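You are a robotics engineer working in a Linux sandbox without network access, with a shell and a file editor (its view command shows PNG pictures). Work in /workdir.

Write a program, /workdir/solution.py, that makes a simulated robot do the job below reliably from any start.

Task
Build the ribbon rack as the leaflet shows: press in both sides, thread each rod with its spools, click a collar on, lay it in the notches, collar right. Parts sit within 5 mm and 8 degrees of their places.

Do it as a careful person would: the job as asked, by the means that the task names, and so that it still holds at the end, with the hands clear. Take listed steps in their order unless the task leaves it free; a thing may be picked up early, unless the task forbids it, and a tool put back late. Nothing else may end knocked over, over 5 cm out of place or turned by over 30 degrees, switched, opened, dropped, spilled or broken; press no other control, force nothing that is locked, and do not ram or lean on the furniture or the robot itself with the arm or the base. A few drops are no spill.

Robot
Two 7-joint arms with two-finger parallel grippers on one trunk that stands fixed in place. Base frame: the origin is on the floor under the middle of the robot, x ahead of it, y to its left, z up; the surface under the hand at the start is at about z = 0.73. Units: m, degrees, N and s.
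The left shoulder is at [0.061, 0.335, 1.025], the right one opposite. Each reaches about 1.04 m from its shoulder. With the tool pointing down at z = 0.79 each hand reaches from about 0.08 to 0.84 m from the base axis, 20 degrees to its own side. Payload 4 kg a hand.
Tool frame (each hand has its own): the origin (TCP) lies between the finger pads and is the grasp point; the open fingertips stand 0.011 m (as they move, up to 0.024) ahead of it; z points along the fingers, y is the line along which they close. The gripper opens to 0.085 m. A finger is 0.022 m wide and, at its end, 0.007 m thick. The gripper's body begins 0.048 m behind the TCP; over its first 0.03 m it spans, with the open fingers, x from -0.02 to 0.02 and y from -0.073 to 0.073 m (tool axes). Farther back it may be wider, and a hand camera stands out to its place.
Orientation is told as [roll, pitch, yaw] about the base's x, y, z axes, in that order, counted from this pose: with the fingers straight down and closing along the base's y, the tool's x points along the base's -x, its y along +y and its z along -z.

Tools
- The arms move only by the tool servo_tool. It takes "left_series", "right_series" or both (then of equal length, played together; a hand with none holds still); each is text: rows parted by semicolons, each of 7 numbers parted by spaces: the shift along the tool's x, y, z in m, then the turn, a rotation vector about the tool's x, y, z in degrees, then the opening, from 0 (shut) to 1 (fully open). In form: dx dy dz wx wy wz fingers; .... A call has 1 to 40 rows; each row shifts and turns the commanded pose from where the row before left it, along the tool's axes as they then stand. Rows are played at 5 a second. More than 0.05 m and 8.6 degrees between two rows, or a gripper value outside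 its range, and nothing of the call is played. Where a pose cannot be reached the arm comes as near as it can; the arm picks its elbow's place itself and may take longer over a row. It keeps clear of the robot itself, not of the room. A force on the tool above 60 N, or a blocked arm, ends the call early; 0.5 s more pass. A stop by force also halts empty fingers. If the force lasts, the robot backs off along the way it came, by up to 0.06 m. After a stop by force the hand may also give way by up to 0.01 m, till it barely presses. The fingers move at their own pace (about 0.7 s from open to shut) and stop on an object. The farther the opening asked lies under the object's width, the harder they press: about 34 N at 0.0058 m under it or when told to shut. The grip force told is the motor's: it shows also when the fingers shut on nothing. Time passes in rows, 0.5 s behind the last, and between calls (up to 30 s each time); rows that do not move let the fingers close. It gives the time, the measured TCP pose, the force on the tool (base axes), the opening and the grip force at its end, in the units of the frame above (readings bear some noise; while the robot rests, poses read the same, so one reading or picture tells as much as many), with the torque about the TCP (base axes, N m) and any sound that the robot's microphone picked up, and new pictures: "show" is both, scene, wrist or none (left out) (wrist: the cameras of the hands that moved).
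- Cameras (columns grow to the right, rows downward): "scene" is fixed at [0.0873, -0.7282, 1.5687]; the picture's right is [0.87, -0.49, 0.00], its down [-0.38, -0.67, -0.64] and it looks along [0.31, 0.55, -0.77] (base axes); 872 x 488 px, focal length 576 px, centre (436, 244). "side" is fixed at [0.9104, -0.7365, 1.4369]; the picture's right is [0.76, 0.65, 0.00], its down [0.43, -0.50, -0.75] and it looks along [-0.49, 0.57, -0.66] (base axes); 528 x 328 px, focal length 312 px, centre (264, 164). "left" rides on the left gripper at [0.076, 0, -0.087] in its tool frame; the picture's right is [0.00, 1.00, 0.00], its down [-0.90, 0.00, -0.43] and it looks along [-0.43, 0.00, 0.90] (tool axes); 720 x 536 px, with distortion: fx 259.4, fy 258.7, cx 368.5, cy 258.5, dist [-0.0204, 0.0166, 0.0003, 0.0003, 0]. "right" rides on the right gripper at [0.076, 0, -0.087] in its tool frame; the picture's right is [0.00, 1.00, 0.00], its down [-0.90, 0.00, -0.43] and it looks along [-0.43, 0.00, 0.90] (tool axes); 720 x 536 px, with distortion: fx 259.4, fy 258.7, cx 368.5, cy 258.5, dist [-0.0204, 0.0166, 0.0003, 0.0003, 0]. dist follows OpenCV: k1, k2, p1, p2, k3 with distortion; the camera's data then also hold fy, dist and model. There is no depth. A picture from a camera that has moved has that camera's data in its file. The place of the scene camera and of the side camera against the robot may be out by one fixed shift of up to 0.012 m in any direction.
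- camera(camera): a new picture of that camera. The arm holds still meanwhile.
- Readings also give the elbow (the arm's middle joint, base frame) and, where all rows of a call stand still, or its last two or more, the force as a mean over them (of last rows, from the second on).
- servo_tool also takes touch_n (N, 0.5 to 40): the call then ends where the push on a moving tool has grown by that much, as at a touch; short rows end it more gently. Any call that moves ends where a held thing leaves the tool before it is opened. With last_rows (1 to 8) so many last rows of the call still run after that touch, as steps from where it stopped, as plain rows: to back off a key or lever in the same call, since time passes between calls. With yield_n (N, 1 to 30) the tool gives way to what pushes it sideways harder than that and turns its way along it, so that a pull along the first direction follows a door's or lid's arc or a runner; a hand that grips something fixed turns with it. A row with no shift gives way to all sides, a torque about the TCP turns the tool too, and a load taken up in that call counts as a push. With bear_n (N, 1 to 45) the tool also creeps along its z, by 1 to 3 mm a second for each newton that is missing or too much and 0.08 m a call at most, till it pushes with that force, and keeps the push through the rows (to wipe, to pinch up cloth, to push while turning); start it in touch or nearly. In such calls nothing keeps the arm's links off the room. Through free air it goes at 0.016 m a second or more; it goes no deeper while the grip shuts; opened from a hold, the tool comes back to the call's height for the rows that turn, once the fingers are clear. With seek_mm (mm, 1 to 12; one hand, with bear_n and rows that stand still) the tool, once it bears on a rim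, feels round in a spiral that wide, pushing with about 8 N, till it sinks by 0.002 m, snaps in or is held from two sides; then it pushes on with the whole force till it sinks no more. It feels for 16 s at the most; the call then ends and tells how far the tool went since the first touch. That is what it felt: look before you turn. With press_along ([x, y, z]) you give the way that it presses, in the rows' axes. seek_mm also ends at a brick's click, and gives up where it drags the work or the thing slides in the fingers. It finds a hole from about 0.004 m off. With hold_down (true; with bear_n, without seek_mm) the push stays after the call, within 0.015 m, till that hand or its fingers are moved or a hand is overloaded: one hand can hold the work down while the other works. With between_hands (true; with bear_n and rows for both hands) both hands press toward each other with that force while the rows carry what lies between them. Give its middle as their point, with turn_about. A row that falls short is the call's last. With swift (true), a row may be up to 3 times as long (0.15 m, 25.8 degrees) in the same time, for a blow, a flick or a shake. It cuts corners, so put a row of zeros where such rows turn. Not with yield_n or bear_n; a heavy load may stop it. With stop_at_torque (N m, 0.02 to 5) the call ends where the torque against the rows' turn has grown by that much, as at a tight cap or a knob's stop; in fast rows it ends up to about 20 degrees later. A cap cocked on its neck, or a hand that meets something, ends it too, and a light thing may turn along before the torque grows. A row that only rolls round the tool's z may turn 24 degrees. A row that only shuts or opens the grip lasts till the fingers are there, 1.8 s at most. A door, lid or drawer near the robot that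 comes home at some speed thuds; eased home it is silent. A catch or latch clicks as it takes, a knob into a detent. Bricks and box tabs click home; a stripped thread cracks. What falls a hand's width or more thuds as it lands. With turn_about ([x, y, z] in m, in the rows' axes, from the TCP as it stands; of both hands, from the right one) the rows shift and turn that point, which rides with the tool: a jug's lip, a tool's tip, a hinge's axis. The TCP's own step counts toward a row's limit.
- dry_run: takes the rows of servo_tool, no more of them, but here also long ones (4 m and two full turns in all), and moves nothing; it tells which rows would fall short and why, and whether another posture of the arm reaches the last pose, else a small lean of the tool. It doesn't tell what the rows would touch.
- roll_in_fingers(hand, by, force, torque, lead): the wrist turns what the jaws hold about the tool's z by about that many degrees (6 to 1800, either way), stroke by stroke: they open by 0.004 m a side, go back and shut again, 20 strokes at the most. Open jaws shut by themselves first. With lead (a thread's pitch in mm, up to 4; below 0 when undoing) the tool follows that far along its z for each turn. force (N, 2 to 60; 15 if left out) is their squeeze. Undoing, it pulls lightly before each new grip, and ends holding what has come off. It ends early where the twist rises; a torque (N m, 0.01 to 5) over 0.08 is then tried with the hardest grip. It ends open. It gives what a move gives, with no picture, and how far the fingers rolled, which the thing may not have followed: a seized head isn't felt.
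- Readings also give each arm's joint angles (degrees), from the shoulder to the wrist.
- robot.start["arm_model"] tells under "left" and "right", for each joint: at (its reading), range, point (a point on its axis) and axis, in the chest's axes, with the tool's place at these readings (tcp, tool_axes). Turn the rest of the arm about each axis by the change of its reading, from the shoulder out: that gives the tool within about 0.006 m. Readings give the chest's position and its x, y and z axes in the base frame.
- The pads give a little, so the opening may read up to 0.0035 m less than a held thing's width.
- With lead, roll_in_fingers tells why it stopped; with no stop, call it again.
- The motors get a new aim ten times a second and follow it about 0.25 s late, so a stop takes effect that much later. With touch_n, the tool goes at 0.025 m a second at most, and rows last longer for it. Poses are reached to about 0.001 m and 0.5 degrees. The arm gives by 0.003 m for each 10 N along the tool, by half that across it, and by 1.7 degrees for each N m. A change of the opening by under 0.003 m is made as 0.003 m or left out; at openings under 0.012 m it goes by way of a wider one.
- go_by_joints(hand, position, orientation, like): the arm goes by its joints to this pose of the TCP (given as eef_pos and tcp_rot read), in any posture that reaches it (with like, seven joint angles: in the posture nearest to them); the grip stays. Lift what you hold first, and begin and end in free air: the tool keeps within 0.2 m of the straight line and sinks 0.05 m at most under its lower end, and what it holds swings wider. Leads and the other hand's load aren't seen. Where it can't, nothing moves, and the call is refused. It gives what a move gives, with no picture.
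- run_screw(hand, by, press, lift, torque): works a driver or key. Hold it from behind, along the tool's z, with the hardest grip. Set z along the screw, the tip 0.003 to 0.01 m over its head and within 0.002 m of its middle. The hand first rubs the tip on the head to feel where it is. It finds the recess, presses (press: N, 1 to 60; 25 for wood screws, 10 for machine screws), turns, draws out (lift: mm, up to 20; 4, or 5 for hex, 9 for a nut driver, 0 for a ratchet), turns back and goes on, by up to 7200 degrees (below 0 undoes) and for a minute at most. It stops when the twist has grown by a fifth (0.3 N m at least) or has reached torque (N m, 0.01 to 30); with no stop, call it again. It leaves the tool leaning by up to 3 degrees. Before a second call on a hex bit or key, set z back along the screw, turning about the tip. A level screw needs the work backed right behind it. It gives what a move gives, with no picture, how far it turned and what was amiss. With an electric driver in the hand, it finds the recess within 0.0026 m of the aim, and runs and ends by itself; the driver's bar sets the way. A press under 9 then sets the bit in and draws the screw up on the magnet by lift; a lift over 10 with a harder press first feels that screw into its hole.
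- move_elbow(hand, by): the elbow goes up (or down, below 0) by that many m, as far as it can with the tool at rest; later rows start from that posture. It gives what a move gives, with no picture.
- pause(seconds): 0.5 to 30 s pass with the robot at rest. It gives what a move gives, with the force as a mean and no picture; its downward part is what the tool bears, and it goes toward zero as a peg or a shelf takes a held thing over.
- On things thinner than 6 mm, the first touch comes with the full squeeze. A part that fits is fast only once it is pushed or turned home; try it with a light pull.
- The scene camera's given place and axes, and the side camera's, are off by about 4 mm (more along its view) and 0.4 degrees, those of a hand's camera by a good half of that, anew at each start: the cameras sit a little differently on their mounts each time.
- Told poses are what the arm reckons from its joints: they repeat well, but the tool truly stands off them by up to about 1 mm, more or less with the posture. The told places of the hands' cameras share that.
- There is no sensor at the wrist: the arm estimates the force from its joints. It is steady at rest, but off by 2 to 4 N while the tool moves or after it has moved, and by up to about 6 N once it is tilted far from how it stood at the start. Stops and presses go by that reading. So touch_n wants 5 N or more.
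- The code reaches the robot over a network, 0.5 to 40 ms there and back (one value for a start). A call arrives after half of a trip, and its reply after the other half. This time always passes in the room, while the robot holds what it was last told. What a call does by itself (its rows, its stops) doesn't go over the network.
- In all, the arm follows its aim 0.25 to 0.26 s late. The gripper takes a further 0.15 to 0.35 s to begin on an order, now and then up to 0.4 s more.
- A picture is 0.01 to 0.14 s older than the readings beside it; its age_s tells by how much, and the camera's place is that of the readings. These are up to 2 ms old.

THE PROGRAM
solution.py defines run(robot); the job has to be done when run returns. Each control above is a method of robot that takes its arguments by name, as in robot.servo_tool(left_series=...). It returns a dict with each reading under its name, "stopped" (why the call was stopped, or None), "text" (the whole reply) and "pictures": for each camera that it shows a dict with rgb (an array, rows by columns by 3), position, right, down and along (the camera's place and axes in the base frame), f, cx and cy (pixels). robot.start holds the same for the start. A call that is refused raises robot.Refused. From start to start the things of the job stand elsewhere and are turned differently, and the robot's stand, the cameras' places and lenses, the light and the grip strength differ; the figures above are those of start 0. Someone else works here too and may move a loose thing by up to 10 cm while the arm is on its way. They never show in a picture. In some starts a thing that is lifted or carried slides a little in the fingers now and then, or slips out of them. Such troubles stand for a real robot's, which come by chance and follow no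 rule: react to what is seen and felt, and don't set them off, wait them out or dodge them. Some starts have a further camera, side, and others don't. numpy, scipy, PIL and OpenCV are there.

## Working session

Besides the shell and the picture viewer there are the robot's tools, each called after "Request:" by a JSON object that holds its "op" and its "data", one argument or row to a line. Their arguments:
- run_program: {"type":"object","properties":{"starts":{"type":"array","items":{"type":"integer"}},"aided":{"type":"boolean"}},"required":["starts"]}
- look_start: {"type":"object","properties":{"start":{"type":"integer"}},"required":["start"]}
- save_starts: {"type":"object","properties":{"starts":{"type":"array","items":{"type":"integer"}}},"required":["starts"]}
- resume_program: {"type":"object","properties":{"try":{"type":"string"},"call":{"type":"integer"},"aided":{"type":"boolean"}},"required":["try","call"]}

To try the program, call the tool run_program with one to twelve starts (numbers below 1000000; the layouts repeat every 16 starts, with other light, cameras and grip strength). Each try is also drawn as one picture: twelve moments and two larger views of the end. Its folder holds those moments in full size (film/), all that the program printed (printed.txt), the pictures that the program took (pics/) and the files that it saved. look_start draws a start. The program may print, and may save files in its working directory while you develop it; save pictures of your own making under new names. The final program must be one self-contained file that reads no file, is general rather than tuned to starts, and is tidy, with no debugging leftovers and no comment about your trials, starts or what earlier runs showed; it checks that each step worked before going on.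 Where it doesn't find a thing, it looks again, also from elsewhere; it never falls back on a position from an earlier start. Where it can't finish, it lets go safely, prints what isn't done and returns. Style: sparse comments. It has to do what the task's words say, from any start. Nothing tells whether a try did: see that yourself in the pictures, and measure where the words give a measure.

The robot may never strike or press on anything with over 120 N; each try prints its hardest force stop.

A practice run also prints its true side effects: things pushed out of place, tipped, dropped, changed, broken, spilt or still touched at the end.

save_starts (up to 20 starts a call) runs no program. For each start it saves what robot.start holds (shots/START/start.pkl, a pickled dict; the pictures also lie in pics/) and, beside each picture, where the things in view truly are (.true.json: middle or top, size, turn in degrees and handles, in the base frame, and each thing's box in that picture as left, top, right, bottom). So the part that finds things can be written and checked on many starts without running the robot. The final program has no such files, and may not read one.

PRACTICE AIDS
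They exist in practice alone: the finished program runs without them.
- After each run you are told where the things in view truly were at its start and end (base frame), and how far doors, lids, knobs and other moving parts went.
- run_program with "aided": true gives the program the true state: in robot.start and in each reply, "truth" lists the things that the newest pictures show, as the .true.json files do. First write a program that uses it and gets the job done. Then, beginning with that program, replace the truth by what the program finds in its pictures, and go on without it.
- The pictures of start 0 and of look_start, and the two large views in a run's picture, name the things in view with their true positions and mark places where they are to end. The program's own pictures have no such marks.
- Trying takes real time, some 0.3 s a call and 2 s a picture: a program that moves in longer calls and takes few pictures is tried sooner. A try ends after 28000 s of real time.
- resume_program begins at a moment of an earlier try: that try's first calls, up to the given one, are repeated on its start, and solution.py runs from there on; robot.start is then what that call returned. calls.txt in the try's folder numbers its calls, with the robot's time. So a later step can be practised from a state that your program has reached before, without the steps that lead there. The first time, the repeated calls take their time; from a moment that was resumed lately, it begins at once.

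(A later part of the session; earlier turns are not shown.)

```bash
cd /workdir && cat src/30_vision.py
```

```text
# ---------------------------------------------------------------- pictures

def sample(image, uv):
    flat = uv.reshape(-1, 2).astype(np.float32)
    padded = np.resize(flat, (-(-len(flat) // 256), 256, 2))
    values = cv2.remap(image, padded, None, cv2.INTER_LINEAR, borderMode=cv2.BORDER_REPLICATE)
    return values.reshape(-1, *image.shape[2:])[:len(flat)].reshape(uv.shape[:-1] + image.shape[2:])


def grain(image):
    """For each pixel the doubled direction of the edge there: of length 1 on a clear edge, 0 on a plain face."""
    gx, gy = (cv2.Sobel(image, cv2.CV_32F, 1 - i, i, scale=1 / 8) for i in (0, 1))
    xx, yy, xy = (np.sum(a * b, -1) for a, b in ((gx, gx), (gy, gy), (gx, gy)))
    return np.stack([xx - yy, 2 * xy], -1) / (xx + yy + 40)[..., None]


def doubled(normals):
    return np.stack([normals[..., 0] ** 2 - normals[..., 1] ** 2, 2 * normals[..., 0] * normals[..., 1]], -1)


class Shot:
    """A picture from a hand's camera. Its own mount takes up the error of the arm's reckoning in that posture."""
    MOUNT_SPREAD = 0.7, 0.2

    def __init__(self, picture, arm):
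        self.arm, self.gap = arm, round(arm.gap / MM)
        self.told, self.mount = camera_pose(picture), HERE
        self.tool = self.told @ arm.lens.inv
        self.focal = vec(picture["f"], picture.get("fy", picture["f"]))
        self.middle = vec(picture["cx"], picture["cy"])
        self.dist = np.array(picture.get("dist", np.zeros(5)), float)
        rgb = picture["rgb"].astype(np.float32)
        self.size = vec(rgb.shape[1], rgb.shape[0])
        self.balanced = None
        self.image = cv2.GaussianBlur(rgb, (0, 0), 0.7) * np.float32(150 / max(np.median(rgb[:len(rgb) // 2]), 40))
        self.vivid = self.image + 2.5 * (self.image - self.image.mean(2, keepdims=True))

    @property
    def pose(self):
        return self.told @ self.arm.mount @ self.mount

    def grain(self):
        return grain(self.vivid)

    def hand(self):
        return [solid.at(self.tool) for solid in hand_solids(self.gap)[:15]]

    def unhidden(self):
        """1 for the pixels that look past the hand."""
        width, height = self.size.astype(int)
        uv = np.mgrid[3:height:6, 3:width:6][::-1].transpose(1, 2, 0)
        rays = np.c_[((uv - self.middle) / self.focal).reshape(-1, 2), np.ones(uv.size // 2)]
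        hidden = np.any([solid.hides(self.pose.p, self.pose @ rays, 3 * MM) for solid in self.hand], axis=0)
        mask = cv2.resize(np.float32(~hidden).reshape(uv.shape[:2]), (width, height))
        mask[[0, 1, -2, -1]] = mask[:, [0, 1, -2, -1]] = 0
        return mask

    def beside(self, solids):
        """1 for the pixels that look past the hand and these solids."""
        mask = self.unhidden.copy()
        for solid in solids:
            beads = solid.beads()
            cv2.fillConvexPoly(mask, cv2.convexHull(np.int32(np.round(self.project(beads[beads[:, 3] == 0, :3])))), 0)
        return mask

    def project(self, points):
        q = self.pose.local(points)
        x, y = (np.clip(q[..., i] / np.maximum(q[..., 2], 1e-4), -3, 3) for i in (0, 1))
        k1, k2, p1, p2, k3 = self.dist
        r = x * x + y * y
        gain = 1 + r * (k1 + r * (k2 + r * k3))
        bent = [x * gain + 2 * p1 * x * y + p2 * (r + 2 * x * x), y * gain + p1 * (r + 2 * y * y) + 2 * p2 * x * y]
        return np.stack(bent, -1) * self.focal + self.middle

    def colours(self, points):
        """The colours at far points, and which of them the hand does not hide."""
        uv = self.project(points)
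        return sample(self.image, uv), sample(self.unhidden, uv) > 0.9

    def sees(self, points, solids):
        uv = self.project(points)
        seen = np.all((uv > 4) & (uv < self.size - 5), axis=1)
        if seen.any():
            eye, middle = self.pose.p, points[seen].mean(0)
            spread, way = norm(points[seen] - middle).max(), unit(middle - eye)
            for solid in self.hand + solids:
                if norm(np.cross(solid.pose.p - eye, way)) < spread + norm(solid.half) + 3 * MM:
                    seen &= ~solid.hides(eye, points, (1.5 if solid in self.hand else -0.3) * MM)
        return seen

    def trace(self, part, solids):
        """The part's visible outline: points, their pixels, and the outline's normals in the picture."""
        points, tangents = part.outline(self.pose.p)
        seen = isinstance(part, Pads) | self.sees(points, solids)
        points, tangents = points[seen], tangents[seen]
        uv = self.project(points)
        return points, uv, unit(self.project(points + 1e-4 * tangents) - uv)[:, ::-1] * [1, -1]

    def agreement(self, uv, normals):
        return np.sum(sample(self.grain, uv) * doubled(normals), -1)

    def best_slide(self, uv, normals, limit):
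        span = np.arange(-round(limit), round(limit) + 1)
        slides = np.array(list(itertools.product(span, span)), float)
        every = 1 + len(uv) // 120
        profile = np.abs(np.sum((sample(self.vivid, uv[::every] + slides[:, None] + normals[::every])
                                 - sample(self.vivid, uv[::every] + slides[:, None] - normals[::every])) ** 2, -1)) ** 0.25
        score = (self.agreement(uv[::every] + slides[:, None], normals[::every]) * np.minimum(profile, 8)).mean(1)
        return slides[np.argmax(score * (1 - 0.15 * (norm(slides) / max(limit, 1)) ** 2))]

    def nearest_edges(self, uv, normals, reach):
        """Along each normal: the offset of the best edge within reach, and a weight for it."""
        offsets = np.arange(-reach - 1, reach + 1.01, 0.5)
        across = uv[:, None] + offsets[:, None] * normals[:, None]
        profile = sum(sample(self.vivid, across + k * normals[:, None, ::-1] * [1, -1]) for k in (-1, 0, 1)) / 3
        slope, offsets = norm(profile[:, 2:] - profile[:, :-2]), offsets[1:-1]
        peaks = (slope[:, 1:-1] >= slope[:, :-2]) & (slope[:, 1:-1] > slope[:, 2:])
        aligned = np.maximum(self.agreement(across[:, 2:-2], normals[:, None]), 0)
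        score = peaks * aligned * np.sqrt(slope[:, 1:-1]) * np.exp(-(offsets[1:-1] / reach) ** 2)
        rows, best = np.arange(len(uv)), score.argmax(1)
        a, b, c = (slope[rows, best + k] for k in range(3))
        fine = np.clip(0.25 * (a - c) / np.minimum(a - 2 * b + c, -1e-6), -0.25, 0.25)
        return offsets[best + 1] + fine, (score.max(1) > 0) * aligned[rows, best] ** 2


class Guess:
    """What is known of a part's pose beforehand: its spread in mm and degrees, along these axes."""

    def __init__(self, part, shift, spin, axes=np.eye(3), pivot=None, shots=None):
        self.part, self.pose, self.shots = part, part.pose, shots
        self.pivot = part.pose.local(part.centre if pivot is None else pivot)
        spreads = (np.ones(3) * shift * MM, np.radians(np.ones(3) * spin))
        self.weights = np.zeros((6, 6))
        for i, spread in zip((0, 3), spreads):
            self.weights[i:i + 3, i:i + 3] = axes @ np.diag(spread ** -2.0) @ axes.T

    def strayed(self):
        now, then = self.part.pose, self.pose
        return np.r_[now @ self.pivot - then @ self.pivot, turn_of(now.R @ then.R.T)]

    def nudge(self, twist):
        pivot, spin = self.part.pose @ self.pivot, turn(twist[3:])
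        self.part.pose = Pose(pivot + twist[:3] + spin @ (self.part.pose.p - pivot), spin @ self.part.pose.R)


def adjust(guesses, shots, scenery, slide=0.0, reaches=(3, 2, 1.5), calibrate=()):
    """Moves the parts, and the mounts of the arms and shots to calibrate, till the outlines lie on the pictures' edges.
    Returns for each part the share of its visible outline that does, and how many points of it are visible."""
    size = 6 * (len(guesses) + len(calibrate))
    for round_, reach in enumerate(reaches):
        matches, tally = [], np.zeros((len(guesses), 2))
        for i, guess in enumerate(guesses):
            others = [solid for part in scenery if part is not guess.part for solid in part.solids]
            for shot in guess.shots or shots:
                points, uv, normals = shot.trace(guess.part, others)
                if len(points) < 8:
                    continue
                if slide and round_ == 0:
                    uv = uv + shot.best_slide(uv, normals, min(30, slide * shot.focal[0] / norm(points[0] - shot.pose.p)))
                offsets, weights = shot.nearest_edges(uv, normals, reach)
                tally[i] += np.sum(np.sqrt(weights) * (np.abs(offsets) < 1.2)), len(points)
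                matches.append((i, shot, guess.part.pose.local(points), uv + offsets[:, None] * normals, normals, weights))
        for step in range(4):
            H, b = np.zeros((size, size)), np.zeros(size)
            for i, shot, local, found, normals, weights in matches:
                points = guesses[i].part.pose @ local
                uv = shot.project(points + 1e-5 * np.eye(4, 3)[:, None])
                miss = np.sum((found - uv[3]) * normals, 1)
                pull = np.sum((uv[:3] - uv[3]) * normals, 2).T / 1e-5
                J = np.zeros((len(points), size))
                J[:, 6 * i:6 * i + 6] = np.c_[pull, np.cross(points - guesses[i].part.pose @ guesses[i].pivot, pull)]
                for j, camera in enumerate(calibrate, len(guesses)):
                    if camera in (shot, shot.arm):
                        eye = shot.pose
                        J[:, 6 * j:6 * j + 6] = -np.c_[pull @ eye.R, np.cross(points - eye.p, pull) @ eye.R]
                scale = reach / 3 if step or round_ else 30
                weights = weights / (1 + (miss / scale) ** 2)
                H, b = H + J.T @ (J * weights[:, None]), b + J.T @ (weights * miss)
            for i, guess in enumerate(guesses):
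                H[6 * i:6 * i + 6, 6 * i:6 * i + 6] += guess.weights
                b[6 * i:6 * i + 6] -= guess.weights @ guess.strayed()
            for j, camera in enumerate(calibrate, len(guesses)):
                firmness = np.repeat(camera.MOUNT_SPREAD * vec(MM, np.pi / 180), 3) ** -2
                H[6 * j:6 * j + 6, 6 * j:6 * j + 6] += np.diag(firmness)
                b[6 * j:6 * j + 6] -= firmness * HERE.twist_to(camera.mount)
            twists = np.linalg.solve(H, b).reshape(-1, 6)
            for guess, twist in zip(guesses, twists):
                guess.nudge(twist)
            for camera, twist in zip(calibrate, twists[len(guesses):]):
                camera.mount = camera.mount @ HERE.nudged(twist)
    return tally[:, 0] / np.maximum(tally[:, 1], 1), tally[:, 1]


def calibrate_on_pads(arm, shots):
    """Finds where the camera sits on the hand from its view of the open fingers."""
    fits = []
    for shot in shots:
        pads = Pads(shot.tool)
        support = adjust([Guess(pads, 5, 0.001)], [shot], [], 7 * MM, (6, 4, 3, 2))[0][0]
        fits.append((support, (shot.tool.p - pads.pose.p) @ shot.pose.R))
    best = max(support for support, _ in fits)
    arm.mount = arm.mount @ Pose(np.median([shift for support, shift in fits if support > 0.85 * best], axis=0))


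def best_shift(part, shots, scenery, shifts):
    """Of these shifts, the one that lays the part's outline best on the pictures' edges, and how well."""
    solids = [solid for other in scenery if other is not part for solid in other.solids]
    total, count = np.zeros(len(shifts)), 20
    for shot in shots:
        points, _, normals = shot.trace(part, solids)
        if len(points):
            total += shot.agreement(shot.project(points + shifts[:, None]), normals).sum(1)
            count += len(points)
    return total.max() / count, shifts[total.argmax()]


class Chart:
    """The edges that several pictures show on level planes over a stretch of the table."""
    CELL = 1.5 * MM

    def __init__(self, shots, low, high):
        self.shots, self.levels = shots, {}
        self.points = grid(*(np.arange(a, b, self.CELL) for a, b in zip(low[:2], high)), [0])[:, :, 0]

    def level(self, height):
        if height not in self.levels:
            total, count = 0, 0.5
            for shot in self.shots:
                colours, seen = shot.colours(self.points + height * MM * UP)
                total, count = total + grain(colours) * seen[..., None], count + seen[..., None]
            self.levels[height] = np.float32(total / count)
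        return self.levels[height]

    def match(self, points, tangents):
        cells, heights = np.round(points[:, :2] / self.CELL).astype(int), np.round(points[:, 2] / MM / 2) * 2
        middle, total = np.abs(cells).max(), 0
        for height in set(heights):
            here, kernel = heights == height, np.zeros((2 * middle + 1, 2 * middle + 1, 2), np.float32)
            np.add.at(kernel, tuple((cells[here] + middle).T), -doubled(tangents[here, 1::-1]) / len(cells))
            for i in (0, 1):
                total = total + cv2.filter2D(self.level(height)[..., i], -1, kernel[..., i], borderType=cv2.BORDER_CONSTANT)
        return total

    def candidates(self, part, floor, attitude, count):
        """The best places, as (score, pose), for the part resting on the floor in one of its attitudes."""
        rest, yaws = part.rests[attitude]
        part = copy.copy(part)
        part.pose = rest.shifted(floor * UP)
        points, tangents = part.outline(10 * UP)
        top = np.abs(tangents[:, 2]) < 0.4
        for solid in part.solids:
            top &= ~solid.hides(10 * UP, points + MM * UP, 0.3 * MM)
        spins = [about(UP, yaw) for yaw in yaws]
        scores = np.array([self.match(points[top] @ spin.T, tangents[top] @ spin.T) for spin in spins])
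        best, found = scores.max(0), []
        for _ in range(count):
            cell = np.unravel_index(best.argmax(), best.shape)
            found.append((best[cell], Pose(self.points[cell], spins[scores[:, cell[0], cell[1]].argmax()]) @ part.pose))
            best[norm(self.points - self.points[cell]) < 22 * MM] = -1
        return found
```

```bash
cd /workdir && cat src/40_scene.py
```

```text
# ---------------------------------------------------------------- what lies where

HUES = {"blue": (0.37, 0.54, 1), "gold": (1, 0.88, 0.45), "green": (0.55, 1, 0.87), "pink": (1, 0.71, 0.92),
        "red": (1, 0.38, 0.45), "white": (0.83, 0.89, 1)}
MAT = mm(-210, -500, 0), mm(260, 500, 170)
TABLE = box((-200, 900), (-1200, 1200), (-60, 0))
RAILS = box((-76, 84), (-192, -107), (0, 14))
BRINKS = [box(x, y, (-100, 0)) for x, y in (((-400, -185), (-900, 900)), ((-400, 400), (455, 900)), ((-400, 400), (-900, -455)))]
CLUTTER = [box((-200, 300), (485, 900), (0, 50)), box((320, 900), (-300, 900), (0, 260))]


def name_colour(rgb):
    """From a colour given relative to the mat's."""
    name = min(HUES, key=lambda hue: norm(rgb / rgb.max() - HUES[hue]))
    if name == "white" and rgb.max() < 1:
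        return "black" if rgb.max() < 0.75 else None
    return name if norm(rgb / rgb.max() - HUES[name]) < 0.22 else None


def is_at(rod, pose):
    return bool(rod.pose) and norm(rod.pose.p - pose.p) < 5 * MM and angle(rod.pose.axis, pose.axis) < 5


class Scene:
    def __init__(self):
        self.kit = self.leaflet = None
        self.base, self.blocks = Base(), []
        self.sides, self.rods = [Side() for _ in range(2)], [Rod() for _ in range(3)]
        self.rings = [Collar() for _ in range(3)]
        self.rows = []

    @property
    def movable(self):
        return [self.base] + self.sides + self.rods + self.rings

    @property
    def parts(self):
        return self.blocks + [part for part in self.movable if part.pose]

    @property
    def missing(self):
        return [part for part in self.movable if not part.pose]

    def solids(self, *but):
        return [solid for part in self.parts if part not in but for solid in part.solids]

    def obstacles(self, *but):
        return self.solids(*but) + self.leaflet.solids + [solid.at(self.kit) for solid in [RAILS] + CLUTTER]

    def block_of(self, rod):
        return next((block for block in self.blocks if is_at(rod, block.seat)), None)

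    def is_laid(self, rod):
        return rod.fastened and bool(self.base.pose) and is_at(rod, self.base.notches(rod.row))

    def anchor(self, shots):
        """Finds the base, and by it the mat with its blocks and leaflet."""
        score, pose = Chart(shots, (0.25, -0.45), (0.95, 0.35)).candidates(self.base, 0.738, 0, 1)[0]
        if score < 0.42:
            raise Trouble("the base is not in sight")
        self.base.pose = pose
        adjust([Guess(self.base, 5, (0.2, 0.2, 2))], shots, [], 6 * MM)
        self.lay_out()

    def lay_out(self):
        ahead = unit(self.base.pose.R[:, 0] * [1, 1, 0])
        self.kit = Pose(self.base.pose.p - Base.HEIGHT * MM * UP, swing(AHEAD, ahead))
        self.blocks = [Block(self.kit @ Pose(mm(x, 135, Block.HEIGHT))) for x in (-106, -6, 94)]
        self.leaflet = Leaflet(self.kit @ Pose(mm(155, 0, 0), about(LEFT, -60) @ about(UP, -90)))

    def guess(self, part, shots):
        """How far a part at rest may move in a fit; one picture tells little of heights and tilts."""
        rise = 2 if len(shots) > 1 else 0.5
        askew = isinstance(part, Ring) and 4 < angle(part.pose.axis, UP) % 90 < 86
        if askew or isinstance(part, Rod) and (len(shots) > 1 or not self.block_of(part)):
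            return Guess(part, (3, 3, 2 * rise), 4 * rise)
        return Guess(part, (3, 3, rise), (0.05, 0.05, 2))

    def calibrate(self, shots, arms, slide=0.0):
        """Fits the cameras' mounts and all that is found to one another."""
        guesses = [self.guess(part, shots) for part in self.parts]
        for shot in map(copy.copy, shots):
            shot.mount = HERE
            guesses.append(Guess(Pads(shot.tool), 0.2, 2, shots=[shot]))
        adjust(guesses, shots, self.parts, slide, (4, 3, 2, 1.5), arms + shots)

    def register(self, shot):
        """Trims the shot's mount to the known parts, if it shows enough of them."""
        support, count = adjust([Guess(part, 0.01, 0.01) for part in self.parts], [shot], self.parts, 0, (4, 3, 2), [shot])
        if support @ count < 0.5 * count.sum() + 20:
            shot.mount = HERE

    def balanced(self, shot):
        """The picture's colours relative to the mat's."""
        if shot.balanced is None:
            patches = grid(np.arange(-180, 150, 10), np.r_[-420:-200:10, 100:420:10], [0]).reshape(-1, 3)
            colours, seen = shot.colours(self.kit @ (patches * MM))
            shot.balanced = shot.image / (np.median(colours[seen], axis=0) if seen.sum() > 20 else np.float32(150))
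        return shot.balanced

    def colour_at(self, pose, patch, shots):
        """The colour of a patch, given as points and normals in that frame."""
        points, normals, colours = pose @ patch[0], patch[1] @ pose.R.T, []
        for shot in shots:
            seen = shot.sees(points, self.solids()) & (angle(shot.pose.p - points, normals) < 68)
            colours += list(sample(self.balanced(shot), shot.project(points))[seen])
        return name_colour(np.median(colours, axis=0)) if len(colours) > 3 else None

    def read_leaflet(self, shot):
        """The rows' colours, back row first and each from flange to collar."""
        page = self.leaflet.pose
        slides = grid(np.arange(-12, 13), np.arange(-12, 13), [0]).reshape(-1, 3) * MM @ page.R.T
        score, slide = best_shift(self.leaflet, [shot], [], slides)
        cell = grid([-1.5, 0, 1.5], [-5, 0, 5], [0]).reshape(-1, 3) * MM
        rows = [[self.colour_at(page.shifted(slide), (cell + mm(x, y, 0), UP), [shot]) for x in Leaflet.CELLS]
                for y in Leaflet.ROWS]
        if score < 0.3 or any(colour not in HUES for row in rows for colour in row):
            raise Trouble("the leaflet cannot be read")
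        self.rows = [row + [Collar.colour] for row in rows]
        self.rings += [Spool(colour) for row in rows for colour in row]

    def fit(self, part, shots, slide=0.0):
        """Refines the part's pose if the pictures bear it out. Returns how well they do, or None if it is out of view."""
        before, guess = part.pose, self.guess(part, shots)
        support, count = (a[0] for a in adjust([guess], shots, self.parts, slide))
        if support < part.sure or count < 25:
            part.pose = before
        return support if count >= 25 else None

    def shows_colours(self, part, shots):
        if isinstance(part, Ring):
            return self.colour_at(part.pose, part.skin(), shots) == part.colour
        return self.miscoloured(part, shots) < 2

    def miscoloured(self, part, shots):
        """How many of the spools on a rod show a colour that is not theirs."""
        spools = enumerate(part.rings[:4]) if isinstance(part, Rod) else []
        return sum(self.colour_at(part.ring_pose(i, spool), spool.girth(), shots) not in (spool.colour, None)
                   for i, spool in spools)

    def overlaps(self, part):
        solids = self.solids(part, *self.blocks) + self.leaflet.solids + [TABLE.at(self.kit.advanced(-3 * MM))]
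        return clearance([part.pose], part.beads, solids)[0] < -5 * MM

    def review(self, shots):
        """Forgets the places of the parts that the pictures show to be gone."""
        for shot in shots:
            self.register(shot)
        for part in self.movable:
            support = self.fit(part, shots, 4 * MM) if part.pose else None
            if isinstance(part, Rod) and part.pose and part.rings and not part.fastened:
                self.recount(part, shots)
                support = self.fit(part, shots)
            if support is not None and support < part.sure:
                part.pose = None

    def recount(self, rod, shots):
        """Takes from the top of a rod's list the rings that are not on it."""
        while rod.rings:
            ring = rod.rings[-1]
            there = self.fit(rod, shots) or 0
            rod.rings.pop()
            if there + 0.04 > (self.fit(rod, shots) or 0) and there >= rod.sure:
                return rod.rings.append(ring)
            self.rings.append(ring)

    def search(self, shots):
        """Looks for the missing parts all over the mat."""
        corners = self.kit @ grid(*np.transpose(MAT)).reshape(-1, 3)
        chart = Chart(shots, corners.min(0), corners.max(0))
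        self.search_rests(chart, (Base, Side, Spool), 0)
        self.search_rods(shots)
        self.search_loaded_rods(chart)
        self.search_rests(chart, (Collar,), 0)
        for attitude in (1, 2):
            self.search_rests(chart, (Spool, Collar), attitude)

    def search_rests(self, chart, kinds, attitude):
        for kind in kinds:
            wanted = [part for part in self.missing if type(part) is kind]
            if not wanted:
                continue
            places = chart.candidates(wanted[0], self.kit.p[2], attitude, 22 if issubclass(kind, Ring) else 4)
            for (score, pose), part in itertools.product(places, wanted):
                if score > 0.25 and not part.pose:
                    part.pose = pose
                    if not self.shows_colours(part, chart.shots) or self.overlaps(part):
                        part.pose = None
                    elif (self.fit(part, chart.shots, 3 * MM) or 0) < part.sure:
                        part.pose = None

    def search_loaded_rods(self, chart):
        for rod in self.rods:
            if rod.pose or not rod.fastened:
                continue
            poses = [block.seat for block in self.blocks] + [self.base.notches(row) for row in range(3) if self.base.pose]
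            poses += [pose for _, pose in chart.candidates(rod, self.kit.p[2], 1, 6)]
            for _, pose in chart.candidates(rod, self.kit.p[2], 0, 6):
                poses += [pose, pose @ Pose(mm(0, 0, Rod.LENGTH - 5), about(AHEAD, 180))]
            self.settle_rod(rod, poses, chart.shots)

    def wood(self, shot):
        """How much each pixel looks like bare wood."""
        red, green, blue = np.log(np.maximum(self.balanced(shot), 0.05)).transpose(2, 0, 1)
        warm, ruddy = red - blue, red - green
        margins = ((warm + 0.22 * np.clip(red, -0.2, 0.7) - 0.09) / 0.07, (0.12 + 0.3 * warm - ruddy) / 0.05,
                   (ruddy + 0.07) / 0.04)
        return np.float32(np.prod(np.clip(margins, 0, 1), axis=0))

    def wood_cloud(self, shots, woods):
        """Points of space that look like slim wood from all sides and belong to no known part."""
        points = self.kit @ grid(*(np.arange(a + 3 * MM, b, 4 * MM) for a, b in zip(*MAT))).reshape(-1, 3)
        hits, views = np.zeros((2, len(points)))
        for shot, wood in zip(shots, woods):
            broad = cv2.dilate(np.float32(cv2.blur(np.float32(wood > 0.1), (71, 71)) > 0.72), np.ones((51, 51)))
            uv = shot.project(points)
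            seen = sample(shot.unhidden * (1 - broad * (wood > 0.1)), uv)
            hits, views = hits + seen * sample(wood, uv), views + seen
            points, hits, views = (a[views - hits < 1.5] for a in (points, hits, views))
        points = points[(views > 2.5) & (hits > 0.78 * views)]
        for solid in self.obstacles() + [TABLE.at(self.kit)]:
            points = points[solid.distance(points) > 2 * MM]
        return points[self.leaflet.solids[0].distance(points) > 12 * MM]

    def search_rods(self, shots):
        wanted = [rod for rod in self.rods if not rod.pose and not rod.rings]
        if not wanted:
            return
        woods = [self.wood(shot) for shot in shots]
        seeds = [(block.seat.p, block.seat @ mm(0, 0, Rod.LENGTH)) for block in self.blocks]
        seeds += [ends[::way] for ends in stretches(self.wood_cloud(shots, woods), 16) for way in (1, -1)]
        for _ in range(len(wanted) + 1):
            wooden = [solid for part in self.blocks + self.sides + self.rods for solid in part.solids]
            wooden += self.base.solids[len(Base.BOARD):]
            maps = [np.dstack([cv2.GaussianBlur(wood, (0, 0), 1.5), shot.beside(wooden)]) for shot, wood in zip(shots, woods)]
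            fits = sorted((fit_silhouette(np.array(ends), shots, maps) for ends in seeds), key=lambda fit: -fit[0])
            seeds = [ends for score, ends in fits if score > 0.62]
            if any(self.settle_rod(wanted[0], [Pose(foot, swing(UP, tip - foot))], shots) for foot, tip in seeds[:10]):
                wanted.pop(0)
            if not wanted:
                return

    def settle_rod(self, rod, poses, shots):
        """Gives the rod the best pose near one of these, if the pictures bear one out."""
        fits = [(rod.sure, None)]
        for pose, reach in itertools.product(poses, (0, 22)):
            rod.pose = pose
            adjust([Guess(rod, 4, 4)], shots, self.parts, 0, (5, 3))
            slides = np.arange(-reach, reach + 1)[:, None] * MM * rod.pose.axis
            rod.pose = rod.pose.shifted(best_shift(rod, shots, self.parts, slides)[1])
            support = self.fit(rod, shots) or 0
            if support >= rod.sure and not self.overlaps(rod) and self.shows_colours(rod, shots):
                fits.append((support, rod.pose))
        rod.pose = max(fits, key=lambda fit: fit[0])[1]
        return rod.pose


def stretches(cloud, count):
    """The ends of straight stretches, as long as a rod, that the cloud fills best."""
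    random, found = np.random.default_rng(0), []
    while len(found) < count and len(cloud) > 15:
        some = cloud[random.permutation(len(cloud))[:1500]]
        first, second = np.nonzero(np.abs(norm(some[:150, None] - some) - 0.07) < 0.04)
        pairs = random.permutation(len(first))[:600]
        if not len(pairs):
            break
        middles, axes = (some[first[pairs]] + some[second[pairs]]) / 2, unit(some[first[pairs]] - some[second[pairs]])
        along = np.einsum("ijk,ik->ij", some - middles[:, None], axes)
        aside = np.sqrt(np.abs(norm(some - middles[:, None]) ** 2 - along ** 2)) + (np.abs(along) > 0.08)
        near, beside = aside < 4 * MM, np.abs(aside - 16 * MM) < 4 * MM
        filled = lambda a, keep: len(set(np.round(a[keep] / (6 * MM))))
        best = np.argmax([filled(a, keep) - 0.7 * filled(a, shun) for a, keep, shun in zip(along, near, beside)])
        middle, axis = middles[best] + axes[best] * np.median(along[best, near[best]]), axes[best]
        found.append([middle + end * Rod.LENGTH / 2 * MM * axis for end in (-1, 1)])
        cloud = cloud[(norm(np.cross(cloud - middle, axis)) > 9 * MM) | (norm(cloud - middle) > 0.08)]
    return found


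def fit_silhouette(ends, shots, maps):
    """Moves a rod's two ends till it covers wood in the pictures with none beside it. Returns the score and the ends."""
    marks = [(z, 0, 1) for z in range(3, 145, 10)] + [(22, x, 1.5) for x in (-13, 13)] + [(152, 0, -2), (-7, 0, -0.5)]
    along, across, weights = np.transpose(marks + [(z, x, -0.8) for z in range(50, 145, 22) for x in (-9, 9)])
    random = np.random.default_rng(0)
    for spread in mm(12, 9, 6, 4, 3, 2, 1.5, 1):
        tries = ends + spread * random.normal(size=(150, 2, 3)) * random.random((150, 2, 1)) * (np.arange(150) > 0)[:, None, None]
        axes = unit(tries[:, 1] - tries[:, 0])
        feet = tries.mean(1) + axes * (2 * spread * random.normal(size=(150, 1)) * (np.arange(150) > 0)[:, None] - Rod.LENGTH / 2 * MM)
        total, count = 0, 10
        for shot, image in zip(shots, maps):
            sideways = unit(np.cross(axes, feet - shot.pose.p))
            points = feet[:, None] + MM * (along[:, None] * axes[:, None] + across[:, None] * sideways[:, None])
            wood, seen = np.moveaxis(sample(image, shot.project(points)), -1, 0)
            total, count = total + ((wood - (weights < 0)) * seen) @ weights, count + seen @ np.abs(weights)
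        best = np.argmax(total / count)
        ends = np.array([feet[best], feet[best] + Rod.LENGTH * MM * axes[best]])
    return (total / count)[best], ends
```

```bash
cd /workdir && cat src/50_plan.py
```

```text
# ---------------------------------------------------------------- choosing grasps and ways

Grip = collections.namedtuple("Grip", "cost tool width depths")
Plan = collections.namedtuple("Plan", "cost arm part tool width opening goal")
NO_PLAN = Plan(np.inf, None, None, None, 0, 0, None)
PLAY = 4 * MM
PADS = Pose(mm(0, 0, 12))


def cheapest(plans):
    return min([NO_PLAN, *plans], key=lambda plan: plan.cost)


def grips(part):
    """Ways to hold the part: the tool in its frame, and how far its axis may lie ahead of the TCP."""
    def grip(cost, height, tilt, camera_on_top, width, *depths):
        return Grip(cost, Pose(mm(0, 0, height), leaning(180, tilt, camera_on_top)), width * MM, mm(*depths))

    if isinstance(part, Side):
        return [Grip(tilt / 30, Pose(mm(22, 0, 70), leaning(180, tilt)), 10 * MM, mm(6)) for tilt in (0, 8, 16, 24)]
    if isinstance(part, Spool):
        return [grip(abs(tilt - 38) / 40, 7, tilt, True, 50, *range(4, 15)) for tilt in (38, 30, 46, 58, 70)]
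    if isinstance(part, Collar):
        return [grip(abs(tilt - 15) / 40, 6, tilt, True, 30, *range(6, 19)) for tilt in (15, 5, 25, 35, 50, 65)]
    if part.fastened:
        return [grip(abs(tilt - 60) / 30 + on_top / 2, 70, tilt, on_top, 50, 12, 14, 16)
                for tilt in (60, 70, 80) for on_top in (False, True)]
    shaft = itertools.product((42, 52, 64, 76, 88, 102, 116, 132), (40, 55, 70, 82, 100))
    flange = itertools.product([22], (55, 70, 85, 100, 115))
    return [grip(abs(height - 70) / 100 + abs(tilt - 55) / 100 + on_top * 0.3, height, tilt, on_top,
                 2 * Rod.radius_at(height), 8, 12, 15, 17, 19, 20, 21, 21.7)
            for height, tilt in [*shaft, *flange, (4, 96), (6, 110), (8, 125)] for on_top in (False, True)]


def rolled(part, pose):
    """The poses that look the same as this one for the part."""
    if isinstance(part, Side):
        return [pose]
    level = np.degrees(np.arctan2(pose.R[2, 1], pose.R[2, 0])) if abs(pose.axis[2]) < 0.98 else 0
    return [pose @ spun(UP, level + roll) for roll in range(0, 360, 6 if isinstance(part, Rod) else 10)]


def centred(part, hold):
    """The part's pose in the tool frame once the fingers have squared it and drawn it to their middle."""
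    pivot = hold @ (hold.local(PADS.p) * ([1, 0, 1] if isinstance(part, Side) else [0, 0, 1]))
    if isinstance(part, Side):
        spin = swing(hold.R[:, 1], LEFT * np.sign(hold.R[1, 1]))
    else:
        spin = swing(hold.axis, hold.axis * [1, 0, 1])
    return Pose(pivot * [1, 0, 1] + spin @ (hold.p - pivot), spin @ hold.R)


def way_in(tool):
    """The most upward direction along which the open fingers pass what lies between them."""
    return unit(UP - tool.R[2, 1] * tool.R[:, 1])


def rate(scene, arm, tools, gaps, obstacles, rise):
    """The cost of working at each tool pose, coming from above; endless where it cannot be done."""
    strain = np.maximum(arm.strain(tools), arm.strain([tool.shifted(rise * UP) for tool in tools]) - 0.15)
    slopes = np.array([tool.R[2] for tool in tools])
    costs = np.where((strain < 0.9) & (slopes[:, 2] < -0.1), strain ** 2 + 0.6 * np.abs(slopes[:, 1]), np.inf)
    able = np.flatnonzero(np.isfinite(costs))
    if len(able):
        beads = np.vstack([hand_beads(round(gap / MM)) for gap in gaps])
        poses = [tools[i].shifted(by) for i in able for by in (0 * UP, 0.3 * rise * UP, rise * UP, 0.6 * rise * way_in(tools[i]))]
        room = clearance(poses, beads, obstacles, 14 * MM).reshape(-1, 4).min(1)
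        over_table = clearance(poses[::4], beads, [TABLE.at(scene.kit)]) > 0.5 * MM
        costs[able] += np.where(over_table & (room > 0.5 * MM), 2.5 * (1 - room / (14 * MM)) ** 3, np.inf)
    for failed in arm.shunned:
        costs += [0.7 * (norm(tool.twist_to(failed) * [1, 1, 1, 0.1, 0.1, 0.1]) < 0.05) for tool in tools]
    return costs


def plan_release(scene, arm, part, start, hold, width, goals):
    """The best (cost, tool pose, goal's index) to let go of the part at one of the goals, given as (cost, pose)."""
    best, obstacles = (np.inf, None, None), scene.obstacles(part)
    for index, (cost, goal) in enumerate(goals):
        if cost < best[0]:
            tools = [pose @ hold.inv for pose in rolled(part, goal)]
            costs = cost + rate(scene, arm, tools, [width + 2 * PLAY], obstacles, 0.05) + arm.effort(start, tools)
            if costs.min() < best[0]:
                best = costs.min(), tools[costs.argmin()], index
    return best


def deepest(tools, grip, floor):
    """The tool poses drawn back as far as the fingertips need to clear the floor."""
    beads = hand_beads(round(grip.width / MM))
    poses = [tool.advanced(-depth) for tool in tools for depth in grip.depths]
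    fits = clearance(poses, beads[beads[:, 2] > 12 * MM], floor, 3 * MM).reshape(len(tools), -1) > 1.5 * MM
    return [tool.advanced(-grip.depths[fit.argmax()]) for tool, fit in zip(tools, fits) if fit.any()]


def plan_grasp(scene, arm, part, goals):
    """The best grasp from which the part can be brought to a goal."""
    ways = [part.pose]
    if isinstance(part, Ring):
        ways = [way for way in (part.pose, part.pose @ spun(AHEAD, 180)) if way.axis[2] > -0.5]
    best, obstacles = NO_PLAN, scene.obstacles(part)
    floor = [TABLE.at(scene.kit)] + (obstacles if isinstance(part, Rod) else scene.base.solids[:1])
    for grip, way in itertools.product(sorted(grips(part), key=lambda grip: grip.cost), ways):
        tools = [pose @ grip.tool for pose in rolled(part, way)] if grip.cost < best.cost else []
        tools = [tool for tool in tools if abs(tool.R[2, 1]) < 0.6 and tool.axis[2] < -0.1]
        tools = tools and deepest(tools, grip, floor)
        for cost, opening in ((grip.cost, grip.width + 4 * PLAY), (grip.cost + 0.4, grip.width + 2 * PLAY)):
            if not tools or clearance(tools[:1], hand_beads(round((grip.width + 2 * PLAY) / MM)), part.solids)[0] < 2 * MM:
                break
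            shallow = np.maximum(norm(np.array([tool.p for tool in tools]) - way @ grip.tool.p) - 16 * MM, 0)
            costs = cost + 80 * shallow + rate(scene, arm, tools, [opening, grip.width], obstacles, 0.06)
            if costs.min() < best.cost:
                tool = tools[costs.argmin()]
                further, _, chosen = plan_release(scene, arm, part, tool, tool.inv @ way, grip.width, goals)
                if costs.min() + further < best.cost:
                    best = Plan(costs.min() + further, arm, part, tool, grip.width, opening, goals[chosen][1])
    return best


def free_spots(scene, part, count):
    """Goals on the mat with much room round them."""
    rest, yaws = part.rests[0]
    places = grid(np.arange(-140, 130, 15), np.arange(-430, 390, 15), [0]).reshape(-1, 3) * MM
    poses = [scene.kit @ Pose(place, about(UP, yaw)) @ rest for place in places for yaw in yaws]
    costs = 10 * (0.05 - clearance(poses, part.beads, scene.obstacles(part) + [solid.at(scene.kit) for solid in BRINKS], 0.05))
    centres = np.repeat(places, len(yaws), axis=0)
    costs, spots = costs + 0.2 * norm(centres), []
    for _ in range(count):
        best = costs.argmin()
        spots.append((costs[best], poses[best]))
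        costs += [(norm(centre - centres[best]) < 0.06) * (angle(pose.axis, poses[best].axis) < 80) for centre, pose in zip(centres, poses)]
    return spots


def way_out(arm, obstacles, rise):
    """The lift, straight or a little aslant, that leaves most room for the hand and its load."""
    slants = np.vstack([np.zeros(3), circle(8 * MM, 0, 8)[0]])
    poses = [arm.pose.shifted(slant * min(1, lift / 0.016) + lift * UP) for slant in slants for lift in mm(8, 16, 25, 35, 50)]
    room = clearance(poses, arm.beads(), obstacles, 3 * MM).reshape(len(slants), -1)
    socketed = clearance([arm.pose], arm.beads(), obstacles)[0] < -4 * MM
    slant = slants[0 if socketed else np.argmax(room.min(1) + room.mean(1) - 0.15 * norm(slants))]
    return [arm.pose.shifted(slant + lift * UP) for lift in (0.016, rise)]


def route(arm, goal, bulge, beads, obstacles):
    """The way to the goal, as low as the things in between allow: straight, or bulging as the joints would go."""
    start, margin = arm.pose, 18 * MM
    turning = np.abs(arm.postures([goal])[0] - arm.joints)[4:].max()
    count = 3 + int(max(norm(goal.p - start.p) / 0.025, turning / 8))
    path = [Pose(p + bulge * (pose.p - p) * [1, 1, 0], pose.R)
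            for p, pose in zip(np.linspace(start.p, goal.p, count), arm.sweep(goal, count))]
    lifts = np.arange(0, 0.32, 0.015)
    room = clearance([arm.drawn_in(pose.shifted(lift * UP)) for pose in path for lift in lifts], beads, obstacles, margin)
    blocked = room.reshape(count, -1) < margin
    heights = np.array([pose.p[2] for pose in path]) + (blocked * (lifts + 0.015)).max(1)
    heights = ndimage.maximum_filter1d(heights, 3) if blocked.any() else heights
    heights = np.minimum(np.maximum.accumulate(heights), np.maximum.accumulate(heights[::-1])[::-1])
    return [arm.drawn_in(pose.shifted((height - pose.p[2]) * UP)) for pose, height in zip(path, heights)] + [goal]


def viewpoint(arm, eye, target, obstacles):
    """A tool pose that brings the camera to the eye, or near it, looking at the target."""
    options = []
    for pull, aim, roll in itertools.product((0, 0.04, 0.08, 0.14), (-0.18, 0, -0.36), range(0, 360, 15)):
        at = eye + pull * unit((arm.shoulder - eye) * [1, 1, 0])
        R = swing(-UP, target - at) @ about(UP, roll) @ TOOL_DOWN @ swing(vec(aim, 0, 1), UP)
        cost = 8 * pull + abs(aim + 0.18) + 0.1 * norm(turn_of(R @ arm.pose.R.T)) + 0.1 * norm(turn_of(R @ TOOL_DOWN))
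        options.append((cost, Pose(at - R @ CAMERA_ON_TOOL, R)))
    costs, tools = zip(*options)
    strain = arm.strain(tools)
    tight = clearance(tools, hand_beads(85), obstacles) < 0.025
    return tools[np.argmin(costs + strain ** 2 + 10 * (strain > 0.85) + 100 * tight)]
```

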